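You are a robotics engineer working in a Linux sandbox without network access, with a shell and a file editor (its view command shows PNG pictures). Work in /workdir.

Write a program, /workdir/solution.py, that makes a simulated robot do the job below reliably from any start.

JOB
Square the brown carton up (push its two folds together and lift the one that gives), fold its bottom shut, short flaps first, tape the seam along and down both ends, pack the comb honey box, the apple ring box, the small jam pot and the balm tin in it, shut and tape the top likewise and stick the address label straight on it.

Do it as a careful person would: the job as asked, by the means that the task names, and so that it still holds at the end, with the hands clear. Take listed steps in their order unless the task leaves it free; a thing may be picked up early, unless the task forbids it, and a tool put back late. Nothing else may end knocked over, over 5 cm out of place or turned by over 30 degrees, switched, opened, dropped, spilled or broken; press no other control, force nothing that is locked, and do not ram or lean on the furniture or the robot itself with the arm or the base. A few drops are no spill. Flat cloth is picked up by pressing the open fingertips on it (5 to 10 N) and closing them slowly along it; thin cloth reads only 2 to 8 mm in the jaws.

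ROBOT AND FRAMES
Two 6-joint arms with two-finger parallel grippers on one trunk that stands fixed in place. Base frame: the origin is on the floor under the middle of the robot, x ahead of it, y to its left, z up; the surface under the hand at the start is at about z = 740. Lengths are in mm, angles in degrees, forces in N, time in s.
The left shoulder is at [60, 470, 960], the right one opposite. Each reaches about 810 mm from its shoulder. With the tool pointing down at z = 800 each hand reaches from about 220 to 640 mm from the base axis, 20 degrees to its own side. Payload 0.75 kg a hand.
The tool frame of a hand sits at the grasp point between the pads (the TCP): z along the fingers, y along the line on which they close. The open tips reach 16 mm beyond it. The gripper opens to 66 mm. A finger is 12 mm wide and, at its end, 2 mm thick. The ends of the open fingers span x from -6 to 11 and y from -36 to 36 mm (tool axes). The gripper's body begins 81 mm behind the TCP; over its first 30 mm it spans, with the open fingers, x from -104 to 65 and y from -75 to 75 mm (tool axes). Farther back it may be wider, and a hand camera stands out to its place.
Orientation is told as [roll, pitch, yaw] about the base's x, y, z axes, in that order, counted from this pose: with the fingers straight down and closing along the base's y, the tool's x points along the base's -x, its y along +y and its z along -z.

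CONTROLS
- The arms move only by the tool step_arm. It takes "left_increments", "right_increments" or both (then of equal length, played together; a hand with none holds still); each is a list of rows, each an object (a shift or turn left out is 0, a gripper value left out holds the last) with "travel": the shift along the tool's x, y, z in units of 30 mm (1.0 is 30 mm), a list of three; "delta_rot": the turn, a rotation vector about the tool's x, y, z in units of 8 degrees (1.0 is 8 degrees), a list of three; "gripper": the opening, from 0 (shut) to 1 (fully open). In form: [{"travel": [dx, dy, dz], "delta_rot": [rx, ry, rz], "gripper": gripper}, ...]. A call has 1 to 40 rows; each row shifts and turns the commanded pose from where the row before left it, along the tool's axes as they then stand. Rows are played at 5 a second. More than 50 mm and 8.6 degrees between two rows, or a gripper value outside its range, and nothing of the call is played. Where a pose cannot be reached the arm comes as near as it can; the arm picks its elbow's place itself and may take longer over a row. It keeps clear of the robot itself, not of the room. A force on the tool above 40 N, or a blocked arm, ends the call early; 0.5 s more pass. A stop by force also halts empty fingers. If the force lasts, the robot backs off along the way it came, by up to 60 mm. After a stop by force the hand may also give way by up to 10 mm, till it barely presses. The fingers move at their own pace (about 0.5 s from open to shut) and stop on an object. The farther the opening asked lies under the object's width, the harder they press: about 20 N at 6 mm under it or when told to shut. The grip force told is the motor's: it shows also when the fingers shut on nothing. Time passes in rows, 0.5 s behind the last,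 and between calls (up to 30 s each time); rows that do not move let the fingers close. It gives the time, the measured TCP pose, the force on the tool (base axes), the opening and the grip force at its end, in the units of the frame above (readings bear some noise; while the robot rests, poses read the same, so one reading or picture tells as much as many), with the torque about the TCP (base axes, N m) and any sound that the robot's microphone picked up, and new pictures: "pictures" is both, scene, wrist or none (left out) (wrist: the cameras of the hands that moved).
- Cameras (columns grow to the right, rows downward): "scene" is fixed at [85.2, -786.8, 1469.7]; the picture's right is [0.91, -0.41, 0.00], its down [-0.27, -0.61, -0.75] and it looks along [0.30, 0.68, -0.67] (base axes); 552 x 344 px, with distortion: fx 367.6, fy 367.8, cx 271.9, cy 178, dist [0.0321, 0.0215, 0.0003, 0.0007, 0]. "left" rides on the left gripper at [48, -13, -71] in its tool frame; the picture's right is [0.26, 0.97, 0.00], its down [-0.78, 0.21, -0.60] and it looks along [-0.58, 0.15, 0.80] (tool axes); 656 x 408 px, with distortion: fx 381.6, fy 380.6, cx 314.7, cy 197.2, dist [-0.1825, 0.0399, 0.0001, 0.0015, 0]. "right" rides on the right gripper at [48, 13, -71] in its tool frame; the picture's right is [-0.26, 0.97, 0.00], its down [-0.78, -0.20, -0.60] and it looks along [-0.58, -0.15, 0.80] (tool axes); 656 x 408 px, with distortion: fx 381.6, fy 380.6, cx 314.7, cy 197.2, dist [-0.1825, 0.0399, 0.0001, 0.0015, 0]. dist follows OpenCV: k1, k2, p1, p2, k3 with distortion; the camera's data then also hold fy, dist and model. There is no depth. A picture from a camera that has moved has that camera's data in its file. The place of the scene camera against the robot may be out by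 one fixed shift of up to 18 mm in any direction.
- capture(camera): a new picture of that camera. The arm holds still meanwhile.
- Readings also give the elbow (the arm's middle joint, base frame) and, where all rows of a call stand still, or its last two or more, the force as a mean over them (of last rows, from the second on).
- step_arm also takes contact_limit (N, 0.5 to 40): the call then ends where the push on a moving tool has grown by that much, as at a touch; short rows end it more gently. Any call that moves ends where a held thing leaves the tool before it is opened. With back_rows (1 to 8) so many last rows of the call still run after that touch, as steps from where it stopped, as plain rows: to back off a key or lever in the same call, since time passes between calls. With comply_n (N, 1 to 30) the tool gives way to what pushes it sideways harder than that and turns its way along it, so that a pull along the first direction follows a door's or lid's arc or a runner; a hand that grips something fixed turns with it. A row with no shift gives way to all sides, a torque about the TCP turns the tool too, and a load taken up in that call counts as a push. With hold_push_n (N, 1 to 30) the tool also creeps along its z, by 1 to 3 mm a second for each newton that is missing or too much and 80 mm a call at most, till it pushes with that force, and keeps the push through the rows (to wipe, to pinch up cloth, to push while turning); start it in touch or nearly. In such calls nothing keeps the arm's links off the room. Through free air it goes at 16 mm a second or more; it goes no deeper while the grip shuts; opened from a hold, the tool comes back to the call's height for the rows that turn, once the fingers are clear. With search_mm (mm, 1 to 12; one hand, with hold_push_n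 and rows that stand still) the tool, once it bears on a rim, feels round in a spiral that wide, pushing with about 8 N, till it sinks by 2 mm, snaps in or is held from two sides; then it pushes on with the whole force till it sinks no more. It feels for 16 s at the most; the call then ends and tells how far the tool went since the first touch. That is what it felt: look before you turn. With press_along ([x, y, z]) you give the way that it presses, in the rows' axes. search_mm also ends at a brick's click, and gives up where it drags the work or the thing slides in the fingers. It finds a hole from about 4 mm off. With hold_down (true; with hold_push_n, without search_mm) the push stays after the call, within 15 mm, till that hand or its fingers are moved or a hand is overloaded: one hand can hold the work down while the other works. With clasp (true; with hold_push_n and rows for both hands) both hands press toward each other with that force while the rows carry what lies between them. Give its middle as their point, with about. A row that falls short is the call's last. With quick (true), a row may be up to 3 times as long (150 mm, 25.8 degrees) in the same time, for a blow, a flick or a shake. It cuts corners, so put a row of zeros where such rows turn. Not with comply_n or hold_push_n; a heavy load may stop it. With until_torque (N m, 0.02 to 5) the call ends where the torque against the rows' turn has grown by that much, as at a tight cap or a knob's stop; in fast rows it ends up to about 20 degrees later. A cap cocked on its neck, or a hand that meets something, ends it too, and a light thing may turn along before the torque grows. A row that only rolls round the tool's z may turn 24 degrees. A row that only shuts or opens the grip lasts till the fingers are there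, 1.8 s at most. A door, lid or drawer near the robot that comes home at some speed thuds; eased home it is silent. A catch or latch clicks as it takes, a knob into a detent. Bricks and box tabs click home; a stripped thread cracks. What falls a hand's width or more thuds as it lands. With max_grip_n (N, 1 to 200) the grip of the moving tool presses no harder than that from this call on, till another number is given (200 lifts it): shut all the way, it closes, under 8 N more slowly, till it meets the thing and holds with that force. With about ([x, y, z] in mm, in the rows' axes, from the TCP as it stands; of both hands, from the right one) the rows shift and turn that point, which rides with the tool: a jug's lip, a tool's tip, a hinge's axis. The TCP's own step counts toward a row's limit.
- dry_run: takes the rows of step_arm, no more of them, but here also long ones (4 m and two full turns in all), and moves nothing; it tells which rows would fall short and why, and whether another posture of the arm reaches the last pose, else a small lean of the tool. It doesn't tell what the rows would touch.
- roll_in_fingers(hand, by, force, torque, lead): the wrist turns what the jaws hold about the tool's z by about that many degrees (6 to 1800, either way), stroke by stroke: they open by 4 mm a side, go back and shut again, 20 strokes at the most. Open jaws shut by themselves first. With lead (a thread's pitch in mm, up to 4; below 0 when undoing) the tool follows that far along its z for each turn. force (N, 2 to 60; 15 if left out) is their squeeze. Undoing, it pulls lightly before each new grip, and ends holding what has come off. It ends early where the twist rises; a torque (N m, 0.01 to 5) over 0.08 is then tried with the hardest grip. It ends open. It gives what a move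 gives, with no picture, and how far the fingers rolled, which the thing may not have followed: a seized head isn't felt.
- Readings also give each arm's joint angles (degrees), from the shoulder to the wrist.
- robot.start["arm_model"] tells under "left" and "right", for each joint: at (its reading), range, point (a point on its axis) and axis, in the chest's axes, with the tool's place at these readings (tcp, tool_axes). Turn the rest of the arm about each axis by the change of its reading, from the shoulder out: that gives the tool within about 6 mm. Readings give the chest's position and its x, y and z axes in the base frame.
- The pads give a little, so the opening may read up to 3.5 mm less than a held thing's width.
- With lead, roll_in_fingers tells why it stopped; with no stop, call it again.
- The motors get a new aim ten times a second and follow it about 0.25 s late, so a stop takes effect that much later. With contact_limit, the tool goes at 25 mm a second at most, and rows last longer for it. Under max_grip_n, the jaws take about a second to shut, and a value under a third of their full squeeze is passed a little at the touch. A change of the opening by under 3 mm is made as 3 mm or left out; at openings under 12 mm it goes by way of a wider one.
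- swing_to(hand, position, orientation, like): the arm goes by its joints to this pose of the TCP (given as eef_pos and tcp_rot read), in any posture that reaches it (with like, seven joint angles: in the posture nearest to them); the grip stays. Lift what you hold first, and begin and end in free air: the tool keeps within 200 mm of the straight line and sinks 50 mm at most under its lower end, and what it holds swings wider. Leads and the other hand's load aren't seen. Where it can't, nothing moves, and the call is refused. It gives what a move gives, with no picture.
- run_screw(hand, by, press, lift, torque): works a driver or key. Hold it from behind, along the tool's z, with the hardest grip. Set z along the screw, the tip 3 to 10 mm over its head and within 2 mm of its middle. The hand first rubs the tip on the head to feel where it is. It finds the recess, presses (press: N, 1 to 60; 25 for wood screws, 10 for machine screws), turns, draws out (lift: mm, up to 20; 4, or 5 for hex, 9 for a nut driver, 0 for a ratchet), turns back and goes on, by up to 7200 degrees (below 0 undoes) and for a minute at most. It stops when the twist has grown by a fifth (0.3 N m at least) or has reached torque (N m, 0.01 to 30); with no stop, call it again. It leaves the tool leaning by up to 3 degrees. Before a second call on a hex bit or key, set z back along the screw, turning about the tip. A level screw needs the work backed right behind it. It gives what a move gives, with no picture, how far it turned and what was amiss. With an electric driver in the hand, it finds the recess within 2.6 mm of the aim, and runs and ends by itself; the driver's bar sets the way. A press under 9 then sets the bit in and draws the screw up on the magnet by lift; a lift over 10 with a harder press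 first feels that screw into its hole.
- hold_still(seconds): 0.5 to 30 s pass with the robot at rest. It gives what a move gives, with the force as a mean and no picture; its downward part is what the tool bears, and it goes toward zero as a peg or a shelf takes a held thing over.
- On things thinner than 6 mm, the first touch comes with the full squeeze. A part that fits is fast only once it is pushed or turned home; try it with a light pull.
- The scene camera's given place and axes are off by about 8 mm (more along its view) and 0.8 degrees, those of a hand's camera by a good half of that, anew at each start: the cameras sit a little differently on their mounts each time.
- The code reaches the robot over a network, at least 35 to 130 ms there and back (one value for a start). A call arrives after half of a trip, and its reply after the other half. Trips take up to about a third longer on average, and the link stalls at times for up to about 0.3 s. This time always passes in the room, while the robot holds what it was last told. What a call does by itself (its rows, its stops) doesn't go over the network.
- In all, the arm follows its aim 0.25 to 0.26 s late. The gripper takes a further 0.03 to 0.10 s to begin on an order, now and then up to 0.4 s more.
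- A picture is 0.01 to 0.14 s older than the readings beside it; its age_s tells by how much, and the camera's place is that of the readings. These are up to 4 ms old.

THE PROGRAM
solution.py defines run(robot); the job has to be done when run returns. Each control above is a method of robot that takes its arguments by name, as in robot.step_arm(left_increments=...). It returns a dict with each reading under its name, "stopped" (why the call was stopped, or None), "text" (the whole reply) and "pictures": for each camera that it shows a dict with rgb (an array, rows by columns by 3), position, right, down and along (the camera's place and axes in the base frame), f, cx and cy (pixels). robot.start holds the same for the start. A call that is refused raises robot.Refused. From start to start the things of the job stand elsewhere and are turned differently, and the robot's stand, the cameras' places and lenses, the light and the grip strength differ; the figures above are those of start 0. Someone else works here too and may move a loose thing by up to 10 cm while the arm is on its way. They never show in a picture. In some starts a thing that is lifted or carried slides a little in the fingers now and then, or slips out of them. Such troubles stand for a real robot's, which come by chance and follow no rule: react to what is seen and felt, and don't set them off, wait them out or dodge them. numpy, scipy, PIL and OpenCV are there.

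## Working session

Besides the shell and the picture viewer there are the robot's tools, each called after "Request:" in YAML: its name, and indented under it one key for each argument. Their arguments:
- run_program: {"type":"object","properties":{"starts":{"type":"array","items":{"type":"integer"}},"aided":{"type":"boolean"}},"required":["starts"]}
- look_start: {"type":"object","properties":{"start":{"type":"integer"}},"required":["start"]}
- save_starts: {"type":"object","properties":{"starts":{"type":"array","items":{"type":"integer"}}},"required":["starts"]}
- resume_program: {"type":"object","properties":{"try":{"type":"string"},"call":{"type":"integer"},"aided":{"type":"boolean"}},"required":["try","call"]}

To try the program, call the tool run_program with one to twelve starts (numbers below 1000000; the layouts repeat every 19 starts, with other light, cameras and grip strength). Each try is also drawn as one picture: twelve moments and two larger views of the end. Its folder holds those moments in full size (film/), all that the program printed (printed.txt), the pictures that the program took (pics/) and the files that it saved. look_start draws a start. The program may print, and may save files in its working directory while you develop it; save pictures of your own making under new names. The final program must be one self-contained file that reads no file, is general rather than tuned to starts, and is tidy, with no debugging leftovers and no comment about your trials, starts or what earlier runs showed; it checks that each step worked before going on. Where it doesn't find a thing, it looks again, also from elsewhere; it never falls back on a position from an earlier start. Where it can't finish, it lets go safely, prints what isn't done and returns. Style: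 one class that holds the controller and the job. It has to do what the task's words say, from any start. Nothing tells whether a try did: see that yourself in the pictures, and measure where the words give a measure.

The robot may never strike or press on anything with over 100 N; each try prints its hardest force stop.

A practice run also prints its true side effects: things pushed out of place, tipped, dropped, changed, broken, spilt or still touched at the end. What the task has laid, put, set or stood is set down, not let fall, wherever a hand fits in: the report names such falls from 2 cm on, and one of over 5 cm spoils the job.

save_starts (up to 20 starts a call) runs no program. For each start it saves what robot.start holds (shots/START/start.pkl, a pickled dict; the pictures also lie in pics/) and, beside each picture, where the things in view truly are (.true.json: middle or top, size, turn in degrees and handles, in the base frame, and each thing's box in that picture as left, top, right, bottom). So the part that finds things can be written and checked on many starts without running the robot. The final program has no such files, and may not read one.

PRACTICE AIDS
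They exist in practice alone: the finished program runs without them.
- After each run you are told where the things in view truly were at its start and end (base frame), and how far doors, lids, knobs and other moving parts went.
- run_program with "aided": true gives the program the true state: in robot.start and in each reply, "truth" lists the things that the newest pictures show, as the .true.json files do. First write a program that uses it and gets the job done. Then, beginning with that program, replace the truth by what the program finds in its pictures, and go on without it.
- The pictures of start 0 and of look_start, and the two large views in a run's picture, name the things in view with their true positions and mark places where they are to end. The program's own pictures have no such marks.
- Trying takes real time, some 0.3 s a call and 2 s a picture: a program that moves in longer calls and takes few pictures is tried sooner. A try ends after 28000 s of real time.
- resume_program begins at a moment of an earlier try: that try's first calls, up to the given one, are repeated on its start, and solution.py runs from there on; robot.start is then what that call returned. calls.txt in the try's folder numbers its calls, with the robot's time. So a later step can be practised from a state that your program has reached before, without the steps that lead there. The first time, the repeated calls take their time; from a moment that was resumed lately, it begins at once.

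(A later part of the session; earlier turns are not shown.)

Request:
run_program:
  starts: [1,3,4,6,7,8,10,11,13,15,16,17]
  aided: true

```text
start 1: the simulator could not run this start; take another

start 3: the simulator could not run this start; take another

start 4: the program did not end by itself; ended at 61 s after 14 calls; force stops 0; side effects: none; picture: runs/056_start4/film.png
truly, at the start (base frame, mm): brown carton middle [353.0, -30.0, 742.0], turned -80.0 degrees; comb honey box middle [284.0, 190.0, 755.0], turned -106.0 degrees; brown carton inside top [309.0, -38.0, 828.0], turned -80.0 degrees; apple ring box middle [388.0, 170.0, 758.0], turned -43.0 degrees; small jam pot middle [535.0, 312.0, 759.0], turned 150.0 degrees; balm tin middle [410.0, 352.0, 753.0], turned -178.0 degrees; address label middle [568.0, 189.0, 815.0], turned -88.0 degrees; brown carton left wall middle [347.0, 4.0, 749.0], turned to 2.0 degrees (shut 90.0, open 0.0); brown carton left bottom flap middle [259.0, -12.0, 749.0], turned to 0.0 degrees (shut 90.0, open 0.0); brown carton front bottom flap middle [261.0, -47.0, 742.0], turned to 0.0 degrees (shut 90.0, open 0.0); brown carton left top flap middle [436.0, 20.0, 749.0], turned to 0.0 degrees (shut 90.0, open 0.0); brown carton front top flap middle [446.0, -14.0, 742.0], turned to 0.0 degrees (shut 90.0, open 0.0); label feeder middle [594.0, 190.0, 777.0], turned -88.0 degrees; brown carton back wall middle [383.0, -198.0, 752.0], turned to 178.0 degrees (shut 90.0, open 0.0); brown carton back bottom flap middle [291.0, -214.0, 752.0], turned to 0.0 degrees (shut 90.0, open 0.0); brown carton back top flap middle [476.0, -181.0, 752.0], turned to 0.0 degrees (shut 90.0, open 0.0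)
truly, at the end (base frame, mm): brown carton middle [353.0, -30.0, 742.0], turned -80.0 degrees; comb honey box middle [284.0, 190.0, 755.0], turned -106.0 degrees; apple ring box middle [388.0, 170.0, 758.0], turned -43.0 degrees; small jam pot middle [535.0, 312.0, 759.0], turned 150.0 degrees; balm tin middle [410.0, 352.0, 753.0], turned -178.0 degrees; address label middle [568.0, 189.0, 815.0], turned -88.0 degrees; leaflet middle [726.0, -243.0, 873.0], turned -85.0 degrees; brown carton right top flap middle [478.0, -216.0, 745.0], turned to -0.0 degrees (shut 90.0, open 0.0); brown carton back top flap middle [476.0, -181.0, 752.0], turned to 0.0 degrees (shut 90.0, open 0.0); red tape gun middle [418.0, -436.0, 769.0], turned 15.0 degrees; brown carton right wall middle [390.0, -232.0, 745.0], turned to 2.0 degrees (shut 90.0, open 0.0); brown carton back wall middle [383.0, -198.0, 752.0], turned to 178.0 degrees (shut 90.0, open 0.0); brown carton right bottom flap middle [301.0, -248.0, 745.0], turned to -0.0 degrees (shut 90.0, open 0.0); brown carton back bottom flap middle [291.0, -214.0, 752.0], turned to 0.0 degrees (shut 90.0, open 0.0); label feeder middle [594.0, 190.0, 777.0], turned -88.0 degrees; brown carton left wall middle [347.0, 4.0, 749.0], turned to 2.0 degrees (shut 90.0, open 0.0)
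truly, parts that move: brown carton left wall turns from 90 (shut) to 0 (open) degrees: 2 at the start, 2 to 2 on the way, 2 at the end; brown carton left bottom flap turns from 90 (shut) to 0 (open) degrees: 0 at the start, 0 to 0 on the way, 0 at the end; brown carton front bottom flap turns from 90 (shut) to 0 (open) degrees: 0 at the start, 0 to 0 on the way, 0 at the end; brown carton left top flap turns from 90 (shut) to 0 (open) degrees: 0 at the start, 0 to 0 on the way, 0 at the end; brown carton front top flap turns from 90 (shut) to 0 (open) degrees: 0 at the start, 0 to 0 on the way, 0 at the end; brown carton back wall turns from 90 (shut) to 0 (open) degrees: 178 at the start, 178 to 178 on the way, 178 at the end; brown carton back bottom flap turns from 90 (shut) to 0 (open) degrees: 0 at the start, 0 to 0 on the way, 0 at the end; brown carton back top flap turns from 90 (shut) to 0 (open) degrees: 0 at the start, 0 to 0 on the way, 0 at the end

start 6: the simulator could not run this start; take another

start 7: the program ran to its end; ended at 550 s after 161 calls; force stops 0; side effects: parcel back bottom is still touched; parcel front bottom is still touched; picture: runs/056_start7/film.png
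truly, at the start (base frame, mm): brown carton middle [470.0, -139.0, 742.0], turned -98.0 degrees; comb honey box middle [339.0, 100.0, 755.0], turned -120.0 degrees; brown carton inside top [425.0, -133.0, 828.0], turned -98.0 degrees; apple ring box middle [471.0, 123.0, 758.0], turned 76.0 degrees; small jam pot middle [416.0, 277.0, 759.0], turned 4.0 degrees; balm tin middle [597.0, 286.0, 753.0], turned -86.0 degrees; address label middle [659.0, 148.0, 815.0], turned -121.0 degrees; brown carton front bottom flap middle [377.0, -127.0, 742.0], turned to 0.0 degrees (shut 90.0, open 0.0); brown carton left bottom flap middle [385.0, -92.0, 749.0], turned to 0.0 degrees (shut 90.0, open 0.0); brown carton back bottom flap middle [354.0, -295.0, 752.0], turned to 0.0 degrees (shut 90.0, open 0.0); brown carton left wall middle [474.0, -104.0, 749.0], turned to 2.0 degrees (shut 90.0, open 0.0); brown carton back wall middle [447.0, -308.0, 752.0], turned to 178.0 degrees (shut 90.0, open 0.0); brown carton left top flap middle [563.0, -116.0, 749.0], turned to 0.0 degrees (shut 90.0, open 0.0); brown carton front top flap middle [563.0, -152.0, 742.0], turned to 0.0 degrees (shut 90.0, open 0.0); brown carton back top flap middle [540.0, -320.0, 752.0], turned to 0.0 degrees (shut 90.0, open 0.0); label feeder middle [681.0, 134.0, 777.0], turned -121.0 degrees
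truly, at the end (base frame, mm): comb honey box middle [339.0, 100.0, 755.0], turned -120.0 degrees; apple ring box middle [471.0, 123.0, 758.0], turned 76.0 degrees; small jam pot middle [416.0, 277.0, 759.0], turned 4.0 degrees; balm tin middle [597.0, 286.0, 753.0], turned -86.0 degrees; address label middle [659.0, 148.0, 815.0], turned -121.0 degrees; brown carton left bottom flap middle [350.0, -126.0, 923.0], turned to 90.0 degrees (shut 90.0, open 0.0); brown carton left wall middle [335.0, -86.0, 876.0], turned to 91.6 degrees (shut 90.0, open 0.0); brown carton back bottom flap middle [415.0, -184.0, 927.0], turned to 90.3 degrees (shut 90.0, open 0.0); brown carton front bottom flap middle [334.0, -218.0, 927.0], turned to 90.3 degrees (shut 90.0, open 0.0); brown carton back wall middle [456.0, -170.0, 876.0], turned to 88.4 degrees (shut 90.0, open 0.0); brown carton left top flap middle [335.0, -86.0, 786.0], turned to 0.0 degrees (shut 90.0, open 0.0); brown carton back top flap middle [454.0, -171.0, 783.0], turned to 3.2 degrees (shut 90.0, open 0.0); brown carton front top flap middle [294.0, -232.0, 783.0], turned to 0.1 degrees (shut 90.0, open 0.0); brown carton right top flap middle [415.0, -316.0, 787.0], turned to -0.0 degrees (shut 90.0, open 0.0); red tape gun middle [478.0, -608.0, 769.0], turned 15.0 degrees; leaflet middle [769.0, -202.0, 873.0], turned -106.0 degrees
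truly, parts that move: brown carton front bottom flap turns from 90 (shut) to 0 (open) degrees: 0 at the start, -1.5 to 90.3 on the way, 90.3 at the end; brown carton left bottom flap turns from 90 (shut) to 0 (open) degrees: 0 at the start, 0 to 93.6 on the way, 90 at the end; brown carton back bottom flap turns from 90 (shut) to 0 (open) degrees: 0 at the start, -2.8 to 90.3 on the way, 90.3 at the end; brown carton left wall turns from 90 (shut) to 0 (open) degrees: 2 at the start, 2 to 134.5 on the way, 91.6 at the end; brown carton back wall turns from 90 (shut) to 0 (open) degrees: 178 at the start, 45.5 to 178 on the way, 88.4 at the end; brown carton left top flap turns from 90 (shut) to 0 (open) degrees: 0 at the start, 0 to 0 on the way, 0 at the end; brown carton front top flap turns from 90 (shut) to 0 (open) degrees: 0 at the start, -0.6 to 4.9 on the way, 0.1 at the end; brown carton back top flap turns from 90 (shut) to 0 (open) degrees: 0 at the start, -1 to 3.3 on the way, 3.2 at the end

start 8: the program did not end by itself; ended at 61 s after 14 calls; force stops 0; side effects: none; picture: runs/056_start8/film.png
truly, at the start (base frame, mm): brown carton middle [375.0, -170.0, 742.0], turned -70.0 degrees; comb honey box middle [359.0, 90.0, 755.0], turned -89.0 degrees; brown carton inside top [333.0, -185.0, 828.0], turned -70.0 degrees; apple ring box middle [442.0, 56.0, 758.0], turned -71.0 degrees; small jam pot middle [336.0, 205.0, 759.0], turned 107.0 degrees; balm tin middle [434.0, 209.0, 753.0], turned 89.0 degrees; address label middle [570.0, 88.0, 815.0], turned -68.0 degrees; brown carton left bottom flap middle [278.0, -167.0, 749.0], turned to 0.0 degrees (shut 90.0, open 0.0); brown carton left wall middle [363.0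, -137.0, 749.0], turned to 2.0 degrees (shut 90.0, open 0.0); brown carton front bottom flap middle [287.0, -201.0, 742.0], turned to 0.0 degrees (shut 90.0, open 0.0); brown carton left top flap middle [448.0, -106.0, 749.0], turned to 0.0 degrees (shut 90.0, open 0.0); brown carton front top flap middle [463.0, -138.0, 742.0], turned to 0.0 degrees (shut 90.0, open 0.0); label feeder middle [594.0, 98.0, 777.0], turned -68.0 degrees; brown carton back bottom flap middle [343.0, -361.0, 752.0], turned to 0.0 degrees (shut 90.0, open 0.0); brown carton back wall middle [432.0, -330.0, 752.0], turned to 178.0 degrees (shut 90.0, open 0.0); brown carton back top flap middle [520.0, -298.0, 752.0], turned to 0.0 degrees (shut 90.0, open 0.0)
truly, at the end (base frame, mm): brown carton middle [375.0, -170.0, 742.0], turned -70.0 degrees; comb honey box middle [359.0, 90.0, 755.0], turned -89.0 degrees; brown carton inside top [333.0, -185.0, 828.0], turned -70.0 degrees; apple ring box middle [442.0, 56.0, 758.0], turned -71.0 degrees; small jam pot middle [336.0, 205.0, 759.0], turned 107.0 degrees; balm tin middle [434.0, 209.0, 753.0], turned 89.0 degrees; address label middle [570.0, 88.0, 815.0], turned -68.0 degrees; brown carton back top flap middle [520.0, -298.0, 752.0], turned to 0.0 degrees (shut 90.0, open 0.0); brown carton back wall middle [432.0, -330.0, 752.0], turned to 178.0 degrees (shut 90.0, open 0.0); brown carton front top flap middle [463.0, -138.0, 742.0], turned to 0.0 degrees (shut 90.0, open 0.0); red tape gun middle [511.0, -505.0, 769.0], turned 5.0 degrees; brown carton back bottom flap middle [343.0, -361.0, 752.0], turned to 0.0 degrees (shut 90.0, open 0.0); brown carton left top flap middle [448.0, -106.0, 749.0], turned to 0.0 degrees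 (shut 90.0, open 0.0); leaflet middle [818.0, -333.0, 873.0], turned -84.0 degrees; brown carton left wall middle [363.0, -137.0, 749.0], turned to 2.0 degrees (shut 90.0, open 0.0); brown carton front bottom flap middle [287.0, -201.0, 742.0], turned to 0.0 degrees (shut 90.0, open 0.0)
truly, parts that move: brown carton left bottom flap turns from 90 (shut) to 0 (open) degrees: 0 at the start, 0 to 0 on the way, 0 at the end; brown carton left wall turns from 90 (shut) to 0 (open) degrees: 2 at the start, 2 to 2 on the way, 2 at the end; brown carton front bottom flap turns from 90 (shut) to 0 (open) degrees: 0 at the start, 0 to 0 on the way, 0 at the end; brown carton left top flap turns from 90 (shut) to 0 (open) degrees: 0 at the start, 0 to 0 on the way, 0 at the end; brown carton front top flap turns from 90 (shut) to 0 (open) degrees: 0 at the start, 0 to 0 on the way, 0 at the end; brown carton back bottom flap turns from 90 (shut) to 0 (open) degrees: 0 at the start, 0 to 0 on the way, 0 at the end; brown carton back wall turns from 90 (shut) to 0 (open) degrees: 178 at the start, 178 to 178 on the way, 178 at the end; brown carton back top flap turns from 90 (shut) to 0 (open) degrees: 0 at the start, 0 to 0 on the way, 0 at the end

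start 10: the program ran to its end; ended at 140 s after 25 calls; force stops 0; side effects: none; picture: runs/056_start10/film.png
truly, at the start (base frame, mm): brown carton middle [446.0, -108.0, 742.0], turned -95.0 degrees; comb honey box middle [247.0, 149.0, 755.0], turned -67.0 degrees; brown carton inside top [401.0, -104.0, 828.0], turned -95.0 degrees; apple ring box middle [388.0, 98.0, 758.0], turned -163.0 degrees; small jam pot middle [265.0, 49.0, 759.0], turned 26.0 degrees; balm tin middle [372.0, 335.0, 753.0], turned 168.0 degrees; address label middle [523.0, 155.0, 815.0], turned -78.0 degrees; brown carton left bottom flap middle [359.0, -64.0, 749.0], turned to 0.0 degrees (shut 90.0, open 0.0); label feeder middle [548.0, 161.0, 777.0], turned -78.0 degrees; brown carton front bottom flap middle [352.0, -99.0, 742.0], turned to 0.0 degrees (shut 90.0, open 0.0); brown carton left wall middle [449.0, -73.0, 749.0], turned to 2.0 degrees (shut 90.0, open 0.0); brown carton back bottom flap middle [336.0, -268.0, 752.0], turned to 0.0 degrees (shut 90.0, open 0.0); brown carton right bottom flap middle [336.0, -304.0, 745.0], turned to -0.0 degrees (shut 90.0, open 0.0); brown carton back wall middle [429.0, -277.0, 752.0], turned to 178.0 degrees (shut 90.0, open 0.0); brown carton left top flap middle [538.0, -82.0, 749.0], turned to 0.0 degrees (shut 90.0, open 0.0); brown carton right wall middle [426.0, -312.0, 745.0], turned to 2.0 degrees (shut 90.0, open 0.0)
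truly, at the end (base frame, mm): brown carton middle [446.0, -108.0, 742.0], turned -95.0 degrees; comb honey box middle [247.0, 149.0, 755.0], turned -67.0 degrees; apple ring box middle [388.0, 98.0, 758.0], turned -163.0 degrees; small jam pot middle [265.0, 49.0, 759.0], turned 26.0 degrees; balm tin middle [372.0, 335.0, 753.0], turned 168.0 degrees; address label middle [523.0, 155.0, 815.0], turned -78.0 degrees; red tape gun middle [390.0, -604.0, 769.0], turned 17.0 degrees; brown carton right bottom flap middle [336.0, -304.0, 745.0], turned to -0.0 degrees (shut 90.0, open 0.0); brown carton right wall middle [426.0, -312.0, 745.0], turned to 2.0 degrees (shut 90.0, open 0.0); label feeder middle [548.0, 161.0, 777.0], turned -78.0 degrees; brown carton back bottom flap middle [336.0, -268.0, 752.0], turned to 0.0 degrees (shut 90.0, open 0.0); brown carton back wall middle [429.0, -277.0, 752.0], turned to 178.0 degrees (shut 90.0, open 0.0)
truly, parts that move: brown carton left bottom flap turns from 90 (shut) to 0 (open) degrees: 0 at the start, 0 to 0 on the way, 0 at the end; brown carton front bottom flap turns from 90 (shut) to 0 (open) degrees: 0 at the start, 0 to 0 on the way, 0 at the end; brown carton left wall turns from 90 (shut) to 0 (open) degrees: 2 at the start, 2 to 2 on the way, 2 at the end; brown carton back bottom flap turns from 90 (shut) to 0 (open) degrees: 0 at the start, 0 to 0 on the way, 0 at the end; brown carton right bottom flap turns from 90 (shut) to 0 (open) degrees: -0 at the start, -0 to -0 on the way, -0 at the end; brown carton back wall turns from 90 (shut) to 0 (open) degrees: 178 at the start, 178 to 178 on the way, 178 at the end; brown carton left top flap turns from 90 (shut) to 0 (open) degrees: 0 at the start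, 0 to 0 on the way, 0 at the end; brown carton right wall turns from 90 (shut) to 0 (open) degrees: 2 at the start, 2 to 2 on the way, 2 at the end

start 11: the program ran to its end; ended at 442 s after 130 calls; force stops 2, the hardest at 43 N; side effects: parcel front bottom is still touched; picture: runs/056_start11/film.png
truly, at the start (base frame, mm): brown carton middle [331.0, -119.0, 742.0], turned -93.0 degrees; comb honey box middle [267.0, 84.0, 755.0], turned -123.0 degrees; brown carton inside top [287.0, -116.0, 828.0], turned -93.0 degrees; apple ring box middle [427.0, 95.0, 758.0], turned -17.0 degrees; small jam pot middle [333.0, 320.0, 759.0], turned 168.0 degrees; balm tin middle [305.0, 187.0, 753.0], turned 92.0 degrees; address label middle [467.0, 247.0, 815.0], turned -83.0 degrees; brown carton left wall middle [333.0, -84.0, 749.0], turned to 2.0 degrees (shut 90.0, open 0.0); brown carton left top flap middle [423.0, -89.0, 749.0], turned to 0.0 degrees (shut 90.0, open 0.0); brown carton left bottom flap middle [243.0, -79.0, 749.0], turned to 0.0 degrees (shut 90.0, open 0.0); brown carton front top flap middle [425.0, -124.0, 742.0], turned to 0.0 degrees (shut 90.0, open 0.0); brown carton front bottom flap middle [238.0, -114.0, 742.0], turned to 0.0 degrees (shut 90.0, open 0.0); brown carton back wall middle [322.0, -288.0, 752.0], turned to 178.0 degrees (shut 90.0, open 0.0); brown carton back top flap middle [416.0, -294.0, 752.0], turned to 0.0 degrees (shut 90.0, open 0.0); brown carton back bottom flap middle [229.0, -283.0, 752.0], turned to 0.0 degrees (shut 90.0, open 0.0); label feeder middle [493.0, 250.0, 777.0], turned -83.0 degrees
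truly, at the end (base frame, mm): brown carton middle [366.0, -209.0, 876.0], turned -77.0 degrees; comb honey box middle [267.0, 84.0, 755.0], turned -123.0 degrees; apple ring box middle [427.0, 95.0, 758.0], turned -17.0 degrees; small jam pot middle [333.0, 320.0, 759.0], turned 168.0 degrees; balm tin middle [305.0, 187.0, 753.0], turned 92.0 degrees; address label middle [467.0, 247.0, 815.0], turned -83.0 degrees; brown carton front bottom flap middle [371.0, -207.0, 970.0], turned to 6.9 degrees (shut 90.0, open 0.0); brown carton left bottom flap middle [432.0, -107.0, 942.0], turned to 64.3 degrees (shut 90.0, open 0.0); brown carton left wall middle [422.0, -69.0, 876.0], turned to 90.7 degrees (shut 90.0, open 0.0); brown carton right bottom flap middle [468.0, -265.0, 933.0], turned to 76.5 degrees (shut 90.0, open 0.0); brown carton back bottom flap middle [535.0, -166.0, 970.0], turned to -0.6 degrees (shut 90.0, open 0.0); brown carton front top flap middle [362.0, -210.0, 783.0], turned to -5.7 degrees (shut 90.0, open 0.0); brown carton left top flap middle [422.0, -68.0, 786.0], turned to -1.4 degrees (shut 90.0, open 0.0); red tape gun middle [383.0, -610.0, 769.0], turned 16.0 degrees; brown carton right wall middle [479.0, -306.0, 876.0], turned to 90.7 degrees (shut 90.0, open 0.0); leaflet middle [668.0, -169.0, 873.0], turned -91.0 degrees
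truly, parts that move: brown carton left wall turns from 90 (shut) to 0 (open) degrees: 2 at the start, 2 to 135 on the way, 90.7 at the end; brown carton left top flap turns from 90 (shut) to 0 (open) degrees: 0 at the start, -1.4 to 0 on the way, -1.4 at the end; brown carton left bottom flap turns from 90 (shut) to 0 (open) degrees: 0 at the start, 0 to 93.1 on the way, 64.3 at the end; brown carton front top flap turns from 90 (shut) to 0 (open) degrees: 0 at the start, -15.2 to 1.4 on the way, -5.7 at the end; brown carton front bottom flap turns from 90 (shut) to 0 (open) degrees: 0 at the start, -1.5 to 20.8 on the way, 6.9 at the end; brown carton back wall turns from 90 (shut) to 0 (open) degrees: 178 at the start, 45 to 178 on the way, 89 at the end; brown carton back top flap turns from 90 (shut) to 0 (open) degrees: 0 at the start, -0.5 to 1.4 on the way, -0 at the end; brown carton back bottom flap turns from 90 (shut) to 0 (open) degrees: 0 at the start, -2.3 to 0.5 on the way, -0.6 at the end

start 13: the program did not end by itself; ended at 51 s after 14 calls; force stops 0; side effects: none; picture: runs/056_start13/film.png
truly, at the start (base frame, mm): brown carton middle [358.0, -45.0, 742.0], turned -90.0 degrees; comb honey box middle [356.0, 192.0, 755.0], turned -37.0 degrees; brown carton inside top [313.0, -45.0, 828.0], turned -90.0 degrees; apple ring box middle [335.0, 368.0, 758.0], turned -105.0 degrees; balm tin middle [489.0, 321.0, 753.0], turned -103.0 degrees; address label middle [503.0, 200.0, 815.0], turned -90.0 degrees; label feeder middle [529.0, 200.0, 777.0], turned -90.0 degrees; brown carton left bottom flap middle [268.0, -10.0, 749.0], turned to 0.0 degrees (shut 90.0, open 0.0); brown carton front bottom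 flap middle [264.0, -45.0, 742.0], turned to 0.0 degrees (shut 90.0, open 0.0); brown carton left wall middle [358.0, -10.0, 749.0], turned to 2.0 degrees (shut 90.0, open 0.0); brown carton left top flap middle [448.0, -10.0, 749.0], turned to 0.0 degrees (shut 90.0, open 0.0); brown carton back bottom flap middle [264.0, -215.0, 752.0], turned to 0.0 degrees (shut 90.0, open 0.0); brown carton front top flap middle [452.0, -45.0, 742.0], turned to 0.0 degrees (shut 90.0, open 0.0); brown carton back wall middle [358.0, -215.0, 752.0], turned to 178.0 degrees (shut 90.0, open 0.0); brown carton back top flap middle [452.0, -215.0, 752.0], turned to 0.0 degrees (shut 90.0, open 0.0)
truly, at the end (base frame, mm): brown carton middle [358.0, -45.0, 742.0], turned -90.0 degrees; comb honey box middle [356.0, 192.0, 755.0], turned -37.0 degrees; brown carton inside top [313.0, -45.0, 828.0], turned -90.0 degrees; apple ring box middle [335.0, 368.0, 758.0], turned -105.0 degrees; small jam pot middle [264.0, 253.0, 759.0], turned -7.0 degrees; balm tin middle [489.0, 321.0, 753.0], turned -103.0 degrees; address label middle [503.0, 200.0, 815.0], turned -90.0 degrees; brown carton back top flap middle [452.0, -215.0, 752.0], turned to 0.0 degrees (shut 90.0, open 0.0); leaflet middle [737.0, -150.0, 873.0], turned -90.0 degrees; label feeder middle [529.0, 200.0, 777.0], turned -90.0 degrees; brown carton back wall middle [358.0, -215.0, 752.0], turned to 178.0 degrees (shut 90.0, open 0.0); red tape gun middle [392.0, -476.0, 769.0], turned 10.0 degrees; brown carton front top flap middle [452.0, -45.0, 742.0], turned to 0.0 degrees (shut 90.0, open 0.0); brown carton back bottom flap middle [264.0, -215.0, 752.0], turned to 0.0 degrees (shut 90.0, open 0.0); brown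 carton left top flap middle [448.0, -10.0, 749.0], turned to 0.0 degrees (shut 90.0, open 0.0); brown carton left wall middle [358.0, -10.0, 749.0], turned to 2.0 degrees (shut 90.0, open 0.0)
truly, parts that move: brown carton left bottom flap turns from 90 (shut) to 0 (open) degrees: 0 at the start, 0 to 0 on the way, 0 at the end; brown carton front bottom flap turns from 90 (shut) to 0 (open) degrees: 0 at the start, 0 to 0 on the way, 0 at the end; brown carton left wall turns from 90 (shut) to 0 (open) degrees: 2 at the start, 2 to 2 on the way, 2 at the end; brown carton left top flap turns from 90 (shut) to 0 (open) degrees: 0 at the start, 0 to 0 on the way, 0 at the end; brown carton back bottom flap turns from 90 (shut) to 0 (open) degrees: 0 at the start, 0 to 0 on the way, 0 at the end; brown carton front top flap turns from 90 (shut) to 0 (open) degrees: 0 at the start, 0 to 0 on the way, 0 at the end; brown carton back wall turns from 90 (shut) to 0 (open) degrees: 178 at the start, 178 to 178 on the way, 178 at the end; brown carton back top flap turns from 90 (shut) to 0 (open) degrees: 0 at the start, 0 to 0 on the way, 0 at the end

start 15: the simulator could not run this start; take another

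start 16: the program ran to its end; ended at 170 s after 39 calls; force stops 0; side effects: none; picture: runs/056_start16/film.png
truly, at the start (base frame, mm): brown carton middle [313.0, -171.0, 742.0], turned -65.0 degrees; comb honey box middle [233.0, 55.0, 755.0], turned -85.0 degrees; brown carton inside top [272.0, -190.0, 828.0], turned -65.0 degrees; apple ring box middle [361.0, 55.0, 758.0], turned -58.0 degrees; small jam pot middle [253.0, 255.0, 759.0], turned -74.0 degrees; balm tin middle [235.0, 157.0, 753.0], turned 151.0 degrees; address label middle [525.0, 159.0, 815.0], turned -89.0 degrees; brown carton back wall middle [385.0, -324.0, 752.0], turned to 178.0 degrees (shut 90.0, open 0.0); label feeder middle [551.0, 160.0, 777.0], turned -89.0 degrees; brown carton back top flap middle [470.0, -284.0, 752.0], turned to 0.0 degrees (shut 90.0, open 0.0); brown carton back bottom flap middle [300.0, -364.0, 752.0], turned to 0.0 degrees (shut 90.0, open 0.0); brown carton left wall middle [298.0, -139.0, 749.0], turned to 2.0 degrees (shut 90.0, open 0.0); brown carton left top flap middle [379.0, -101.0, 749.0], turned to 0.0 degrees (shut 90.0, open 0.0); brown carton front top flap middle [398.0, -131.0, 742.0], turned to 0.0 degrees (shut 90.0, open 0.0); brown carton left bottom flap middle [216.0, -177.0, 749.0], turned to 0.0 degrees (shut 90.0, open 0.0); leaflet middle [658.0, -254.0, 873.0], turned -92.0 degrees
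truly, at the end (base frame, mm): brown carton middle [313.0, -170.0, 742.0], turned -65.0 degrees; comb honey box middle [233.0, 55.0, 755.0], turned -85.0 degrees; brown carton inside top [272.0, -189.0, 828.0], turned -65.0 degrees; apple ring box middle [361.0, 55.0, 758.0], turned -58.0 degrees; small jam pot middle [253.0, 255.0, 759.0], turned -74.0 degrees; balm tin middle [235.0, 157.0, 753.0], turned 151.0 degrees; address label middle [525.0, 159.0, 815.0], turned -89.0 degrees; brown carton back bottom flap middle [300.0, -364.0, 752.0], turned to 0.0 degrees (shut 90.0, open 0.0); brown carton back wall middle [385.0, -324.0, 752.0], turned to 178.0 degrees (shut 90.0, open 0.0); brown carton left wall middle [298.0, -139.0, 749.0], turned to 2.0 degrees (shut 90.0, open 0.0); brown carton left top flap middle [379.0, -100.0, 749.0], turned to 0.0 degrees (shut 90.0, open 0.0); brown carton front bottom flap middle [228.0, -210.0, 742.0], turned to 0.0 degrees (shut 90.0, open 0.0); brown carton left bottom flap middle [216.0, -177.0, 749.0], turned to 0.0 degrees (shut 90.0, open 0.0); brown carton back top flap middle [470.0, -284.0, 752.0], turned to 0.0 degrees (shut 90.0, open 0.0); brown carton front top flap middle [398.0, -130.0, 742.0], turned to 0.0 degrees (shut 90.0, open 0.0)
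truly, parts that move: brown carton back wall turns from 90 (shut) to 0 (open) degrees: 178 at the start, 178 to 178 on the way, 178 at the end; brown carton back top flap turns from 90 (shut) to 0 (open) degrees: 0 at the start, 0 to 0 on the way, 0 at the end; brown carton back bottom flap turns from 90 (shut) to 0 (open) degrees: 0 at the start, 0 to 0 on the way, 0 at the end; brown carton left wall turns from 90 (shut) to 0 (open) degrees: 2 at the start, 2 to 2 on the way, 2 at the end; brown carton left top flap turns from 90 (shut) to 0 (open) degrees: 0 at the start, 0 to 0 on the way, 0 at the end; brown carton front top flap turns from 90 (shut) to 0 (open) degrees: 0 at the start, 0 to 0 on the way, 0 at the end; brown carton left bottom flap turns from 90 (shut) to 0 (open) degrees: 0 at the start, 0 to 0 on the way, 0 at the end; brown carton front bottom flap turns from 90 (shut) to 0 (open) degrees: 0 at the start, 0 to 0 on the way, 0 at the end

start 17: the program ran to its end; ended at 210 s after 51 calls; force stops 0; side effects: none; picture: runs/056_start17/film.png
truly, at the start (base frame, mm): brown carton middle [316.0, -241.0, 742.0], turned -61.0 degrees; comb honey box middle [268.0, 29.0, 755.0], turned -77.0 degrees; brown carton inside top [277.0, -262.0, 828.0], turned -61.0 degrees; apple ring box middle [372.0, 75.0, 758.0], turned 63.0 degrees; small jam pot middle [285.0, 141.0, 759.0], turned -8.0 degrees; balm tin middle [500.0, 156.0, 753.0], turned -61.0 degrees; address label middle [514.0, 23.0, 815.0], turned -109.0 degrees; brown carton back wall middle [398.0, -390.0, 752.0], turned to 178.0 degrees (shut 90.0, open 0.0); brown carton back top flap middle [480.0, -345.0, 752.0], turned to 0.0 degrees (shut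 90.0, open 0.0); brown carton left wall middle [300.0, -210.0, 749.0], turned to 2.0 degrees (shut 90.0, open 0.0); brown carton front top flap middle [399.0, -196.0, 742.0], turned to 0.0 degrees (shut 90.0, open 0.0); brown carton left top flap middle [379.0, -167.0, 749.0], turned to 0.0 degrees (shut 90.0, open 0.0); brown carton back bottom flap middle [315.0, -435.0, 752.0], turned to 0.0 degrees (shut 90.0, open 0.0); brown carton front bottom flap middle [234.0, -286.0, 742.0], turned to 0.0 degrees (shut 90.0, open 0.0); brown carton left bottom flap middle [221.0, -253.0, 749.0], turned to 0.0 degrees (shut 90.0, open 0.0); leaflet middle [704.0, -297.0, 873.0], turned -92.0 degrees
truly, at the end (base frame, mm): brown carton middle [322.0, -256.0, 742.0], turned -62.0 degrees; comb honey box middle [268.0, 29.0, 755.0], turned -77.0 degrees; brown carton inside top [282.0, -278.0, 828.0], turned -62.0 degrees; apple ring box middle [372.0, 75.0, 758.0], turned 63.0 degrees; small jam pot middle [285.0, 141.0, 759.0], turned -8.0 degrees; balm tin middle [500.0, 156.0, 753.0], turned -61.0 degrees; address label middle [514.0, 23.0, 815.0], turned -109.0 degrees; brown carton back bottom flap middle [319.0, -451.0, 752.0], turned to 0.0 degrees (shut 90.0, open 0.0); brown carton left wall middle [305.0, -226.0, 749.0], turned to 2.0 degrees (shut 90.0, open 0.0); brown carton left top flap middle [385.0, -183.0, 749.0], turned to 0.0 degrees (shut 90.0, open 0.0); brown carton back wall middle [402.0, -406.0, 752.0], turned to 178.0 degrees (shut 90.0, open 0.0); brown carton left bottom flap middle [226.0, -268.0, 749.0], turned to 0.0 degrees (shut 90.0, open 0.0); brown carton front top flap middle [405.0, -212.0, 742.0], turned to 0.0 degrees (shut 90.0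, open 0.0); brown carton front bottom flap middle [239.0, -301.0, 742.0], turned to 0.0 degrees (shut 90.0, open 0.0); red tape gun middle [455.0, -635.0, 769.0], turned 6.0 degrees; brown carton back top flap middle [485.0, -362.0, 752.0], turned to 0.0 degrees (shut 90.0, open 0.0)
truly, parts that move: brown carton back wall turns from 90 (shut) to 0 (open) degrees: 178 at the start, 178 to 178 on the way, 178 at the end; brown carton back top flap turns from 90 (shut) to 0 (open) degrees: 0 at the start, 0 to 0 on the way, 0 at the end; brown carton left wall turns from 90 (shut) to 0 (open) degrees: 2 at the start, 2 to 2 on the way, 2 at the end; brown carton front top flap turns from 90 (shut) to 0 (open) degrees: 0 at the start, 0 to 0 on the way, 0 at the end; brown carton left top flap turns from 90 (shut) to 0 (open) degrees: 0 at the start, 0 to 0 on the way, 0 at the end; brown carton back bottom flap turns from 90 (shut) to 0 (open) degrees: 0 at the start, 0 to 0 on the way, 0 at the end; brown carton front bottom flap turns from 90 (shut) to 0 (open) degrees: 0 at the start, 0 to 0 on the way, 0 at the end; brown carton left bottom flap turns from 90 (shut) to 0 (open) degrees: 0 at the start, 0 to 0 on the way, 0 at the end
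```

```bash
cd /workdir/dev; for d in ../runs/056_*; do echo "$d $(grep -c . $d/out.txt) $(grep '^==' $d/out.txt | tail -1) $(tail -2 $d/out.txt | grep Error | cut -c1-100)"; done
```

```text
../runs/056_start1 1  
../runs/056_start10 27 == lay_gun_ready #25 140s RuntimeError: there is no room to open carton
../runs/056_start11 50 == take_gun2 #130 442s RuntimeError: take gun keeps failing
../runs/056_start13   
../runs/056_start15   
../runs/056_start16 31 == lay_gun_ready #14 93s RuntimeError: there is no room to open carton
../runs/056_start17 30 == lay_gun_ready #14 61s RuntimeError: there is no room to open carton
../runs/056_start3   
../runs/056_start4 1  
../runs/056_start6   
../runs/056_start7 56 == take_gun2 #161 550s RuntimeError: take gun keeps failing
../runs/056_start8   grep: ../runs/056_start13/out.txt: No such file or directory
grep: ../runs/056_start13/out.txt: No such file or directory
tail: cannot open '../runs/056_start13/out.txt' for reading: No such file or directory
grep: ../runs/056_start15/out.txt: No such file or directory
grep: ../runs/056_start15/out.txt: No such file or directory
tail: cannot open '../runs/056_start15/out.txt' for reading: No such file or directory
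grep: ../runs/056_start3/out.txt: No such file or directory
grep: ../runs/056_start3/out.txt: No such file or directory
tail: cannot open '../runs/056_start3/out.txt' for reading: No such file or directory
grep: ../runs/056_start6/out.txt: No such file or directory
grep: ../runs/056_start6/out.txt: No such file or directory
tail: cannot open '../runs/056_start6/out.txt' for reading: No such file or directory
grep: ../runs/056_start8/out.txt: No such file or directory
grep: ../runs/056_start8/out.txt: No such file or directory
tail: cannot open '../runs/056_start8/out.txt' for reading: No such file or directory
```

```bash
cd /workdir/runs; free -m; cat /sys/fs/cgroup/memory.max /sys/fs/cgroup/memory.peak /sys/fs/cgroup/memory.events 2>/dev/null; nproc; for k in 1 3 4 8 13; do echo "-- $k: $(ls 056_start$k | wc -l) files; $(tail -c 300 056_start$k/printed.txt 2>/dev/null)"; done; dmesg 2>/dev/null | grep -i "killed process" | tail -3 | cut -c1-200
```

```text
               total        used        free      shared  buff/cache   available
Mem:            3984         303        3763          13          84        3681
Swap:              0           0           0
2
-- 1: 33 files; 
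-- 3: 19 files; 
-- 4: 36 files; 
-- 8: 35 files; 
-- 13: 35 files; 
```

```bash
cd /workdir/runs; for k in 7 11; do echo "-- $k"; grep -v '^  File\|^    \|^Traceback' 056_start$k/out.txt | cut -c1-170; done;  for k in 10 16 17; do echo "-- $k"; grep -v '^  File\|^    \|^Traceback' 056_start$k/out.txt | cut -c1-150; done
```

```text
-- 7
flat [ 472.  -140.3  -97.8] (1562, 2026)
  #14 find tape gun 0.84 [ 528. -512.    0.] err [-4. -1. -0.]
== find_things #14 94s
  #16 find tape gun 0.53 [ 531. -511.    2.] err [-1.  0.  2.]
  #16 find tape gun 0.53 [ 531. -511.    2.] err [-1.  0.  2.]
== lay_gun_ready #26 142s
  felt, span, span [  1.6 414.  393.4] F [  8. -12.  -2.] [ 0. -1. -5.]
#44 carton [469. -162.] y-90.7 sq75 [0 0 2 -2] q(76, 304) err[3 61 78 0 73] true[0 0 0 0 0 0 0 0] CRUTCH
  open_carton room 4 [1.5, -90, -35]
  felt, span, span [  1.2 407.1 384.4] F [  8. -10.  -3.] [-1. -1. -6.]
#61 carton [469. -159.] y-84.9 sq76 [1 0 -2 -1] q(67, 296) err[-4 63 79 0 74] true[0 0 0 0 0 0 0 0] CRUTCH
  open_carton room -3 [-1.5, -90, 0]
  felt, span, span [  1.3 414.4 407.2] F [3. 1. 2.] [-0. -8. -5.]
#79 carton [459. -206.] y-80.4 sq59 [2 0 -2 2] q(214, 272) err[1 1 0 0 0] true[1 0 -1 1 1 0 0 0]
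== open_up #79 304s
#92 carton [383. -214.] y-68.0 sq99 [-1 -1 6 4] q(94, 228) err[2 3 -2 0 0] true[1 0 0 1 0 0 0 0] CRUTCH
#95 carton [371. -182.] y-69.9 sq87 [7 2 -3 3] q(61, 237) err[4 4 1 0 1] true[1 0 0 1 0 0 0 0] CRUTCH
#98 carton [372. -191.] y-69.1 sq81 [15 1 4 2] q(64, 237) err[2 2 0 0 0] true[1 0 0 1 0 0 0 0] CRUTCH
#104 carton [395. -196.] y-69.9 sq74 [0 9 1 2] q(70, 320) err[1 2 0 0 0] true[1 0 0 1 0 0 0 0] CRUTCH
== square_carton #104 378s
#109 carton [390. -200.] y-69.7 sq73 [1 -2 2 2] q(97, 244) err[0 -1 -2 0 -1] true[0 0 0 1 1 0 0 0] CRUTCH
#112 carton [375. -203.] y-68.8 sq73 [0 4 1 1] q(97, 261) err[-1 0 2 0 -1] true[0 0 0 1 1 0 0 0] CRUTCH
#117 carton [374. -203.] y-68.5 sq73 [1 2 1 1] q(123, 340) err[-1 1 0 0 -1] true[0 0 0 1 1 0 0 0] CRUTCH
== crease_short_flaps #122 425s
#125 carton [374. -202.] y-71.2 sq88 [-1 49 -1 48] q(133, 323) err[-1 2 0 0 -1] true[-1 49 -2 48 1 0 -1 0] CRUTCH
  shut_flaps room 2 [-22, 0]
== shut_flaps #143 486s
#145 carton [377. -199.] y-70.7 sq89 [90 90 90 90] q(98, 275) err[0 4 0 0 -2] true[90 90 90 90 0 0 3 0] CRUTCH
  #147 find tape gun 0.46 None err None
  #149 find tape gun 0.87 [ 478. -609.   15.] err [-4.  0. -0.]
== take_gun #149 505s
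  #151 find tape gun 0.48 None err None
== take_gun2 #153 520s
  #155 find tape gun 0.47 None err None
== take_gun2 #157 535s
  #159 find tape gun 0.44 None err None
== take_gun2 #161 550s
RuntimeError: take gun keeps failing

-- 11
flat [ 325.7 -118.7  -92.7] (1708, 2007)
== find_things #14 82s
  #16 find tape gun 0.52 [ 375. -512.   -4.] err [-2. -1.  2.]
  #16 find tape gun 0.52 [ 375. -512.   -4.] err [-2. -1.  2.]
== lay_gun_ready #25 145s
  felt, span, span [  1.5 409.  395.2] F [2. 5. 1.] [  1. -10.  -1.]
#44 carton [349. -218.] y-85.4 sq71 [-1 -1 -3 0] q(178, 308) err[-1 0 0 0 0] true[0 0 0 0 0 0 0 0]
== open_up #44 200s
#57 carton [388. -227.] y-68.5 sq106 [1 2 2 1] q(135, 233) err[0 -1 0 0 0] true[0 0 0 2 0 0 1 0]
#60 carton [367. -189.] y-69.3 sq96 [0 2 3 1] q(184, 238) err[1 -1 0 0 0] true[0 0 0 2 0 0 1 0]
#63 carton [369. -192.] y-68.8 sq90 [1 1 1 0] q(184, 243) err[1 -2 0 0 0] true[0 0 0 2 0 0 0 0]
#69 carton [393. -192.] y-66.4 sq80 [2 2 0 0] q(121, 316) err[0 -3 0 0 0] true[0 0 0 1 0 0 0 0] CRUTCH
== square_carton #69 272s
#74 carton [393. -191.] y-66.1 sq80 [0 1 2 -2] q(189, 242) err[0 -1 -1 0 0] true[0 0 0 1 1 0 1 0]
#77 carton [373. -206.] y-68.4 sq80 [1 3 0 -1] q(194, 244) err[-1 -2 -1 0 0] true[-1 0 0 1 1 0 1 0]
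#82 carton [372. -206.] y-68.4 sq80 [0 2 0 0] q(239, 337) err[-1 -2 0 0 0] true[-1 0 0 1 1 0 1 0]
== crease_short_flaps #87 317s
#90 carton [373. -206.] y-68.6 sq89 [-1 50 -1 47] q(222, 340) err[0 -1 0 0 0] true[-2 49 -2 48 1 0 0 0]
  shut_flaps room 2 [-22, 0]
#103 358s L[311 -152 1030] e[-2 -1 1] F[-2 3 0] g0 STOP stopped in row 11 (left hand): the force on the tool passed its limit at 40 N (the readings are from after the
#111 379s L[327 -131 1008] e[-1 0 1] F[-2 2 2] g28 STOP stopped in row 10 (left hand): the force on the tool passed its limit at 43 N (the readings are from after the
== shut_flaps #112 381s
#114 carton [442. -188.] y-76.0 sq89 [90 90 90 90] q(90, 157) err[-2 -2 0 0 -2] true[9 83 -1 67 -6 1 0 -1]
  #116 find tape gun 0.46 None err None
== take_gun #118 399s
  #120 find tape gun 0.46 None err None
== take_gun2 #122 414s
  #124 find tape gun 0.45 None err None
== take_gun2 #126 428s
  #128 find tape gun 0.45 None err None
== take_gun2 #130 442s
RuntimeError: take gun keeps failing

-- 10
flat [ 441.6 -114.6  -96.3] (1810, 2162)
  #14 find leaflet 0.72 [225. -21.   1.] err [-349.  217.    4.]
== find_things #14 94s
  #16 find tape gun 0.53 [ 364. -502.    5.] err [ 3. -0.  1.]
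  #16 find tape gun 0.53 [ 364. -502.    5.] err [ 3. -0.  1.]
== lay_gun_ready #25 140s
  open_carton room -43 [0, 35, 20]
n run
RuntimeError: there is no room to open carton

-- 16
flat [ 312.2 -171.2  -65.2] (1631, 2202)
  #14 find tape gun 0.93 [ 485. -606.   13.] err [-4.  0. -1.]
== find_things #14 93s
== lay_gun_ready #14 93s
  open_carton room -8 [0, 0, 0]
#22 132s L[252 -43 773] e[0 -1 0] F[0 -1 0] g40 R[445 -458 773] e[0 0 0] F[-5 0 -1] g40 STOP ched as far as the arm can: row 1 (row 1: the arm would m
#29 142s L[252 -45 772] e[0 0 0] F[-2 5 0] g40 R[439 -446 766] e[0 0 0] F[-6 0 0] g40 STOP ched as far as the arm can: row 3 (row 3: the arm would mee
#32 146s L[253 -48 772] e[0 0 0] F[-1 3 0] g40 R[437 -444 767] e[0 0 0] F[-4 0 -1] g40 STOP ched as far as the arm can: row 1 (row 1: the arm would me
  felt, span, span [  7.  416.1 410.1] F [-1.  3.  0.] [-4.  0. -1.]
#39 carton [334. -223.] y-65.8 sq49 [6 0 -8 7] q(81, 282) err[-13 25 61 -1 47] true[0 0 0 0 0 0 0 0] CRUTCH
  open_carton room -8 [1.5, 0, 0]
n run
RuntimeError: there is no room to open carton

-- 17
flat [ 318.1 -242.   -61.4] (1717, 2074)
== find_things #14 61s
== lay_gun_ready #14 61s
  open_carton room -3 [0, 20, 35]
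  felt, span, span [  2.1 398.8 382.2] F [  6. -15.  -3.] [11. -1. -3.]
#31 carton [341. -346.] y-71.9 sq67 [0 11 10 12] q(36, 275) err[-20 -22 75 -10 65] true[0 0 0 0 0 0 0 0] CRUTCH
  open_carton room -3 [1.5, 20, 35]
  felt, span, span [  2.  393.1 381.6] F [  7. -16.  -4.] [ 8. -2. -4.]
#51 carton [343. -356.] y-71.9 sq68 [0 11 11 13] q(34, 278) err[-21 -24 75 -10 66] true[0 0 0 0 0 0 0 0] CRUTCH
  open_carton room -9 [-1.5, 20, 35]
n run
RuntimeError: there is no room to open carton
```

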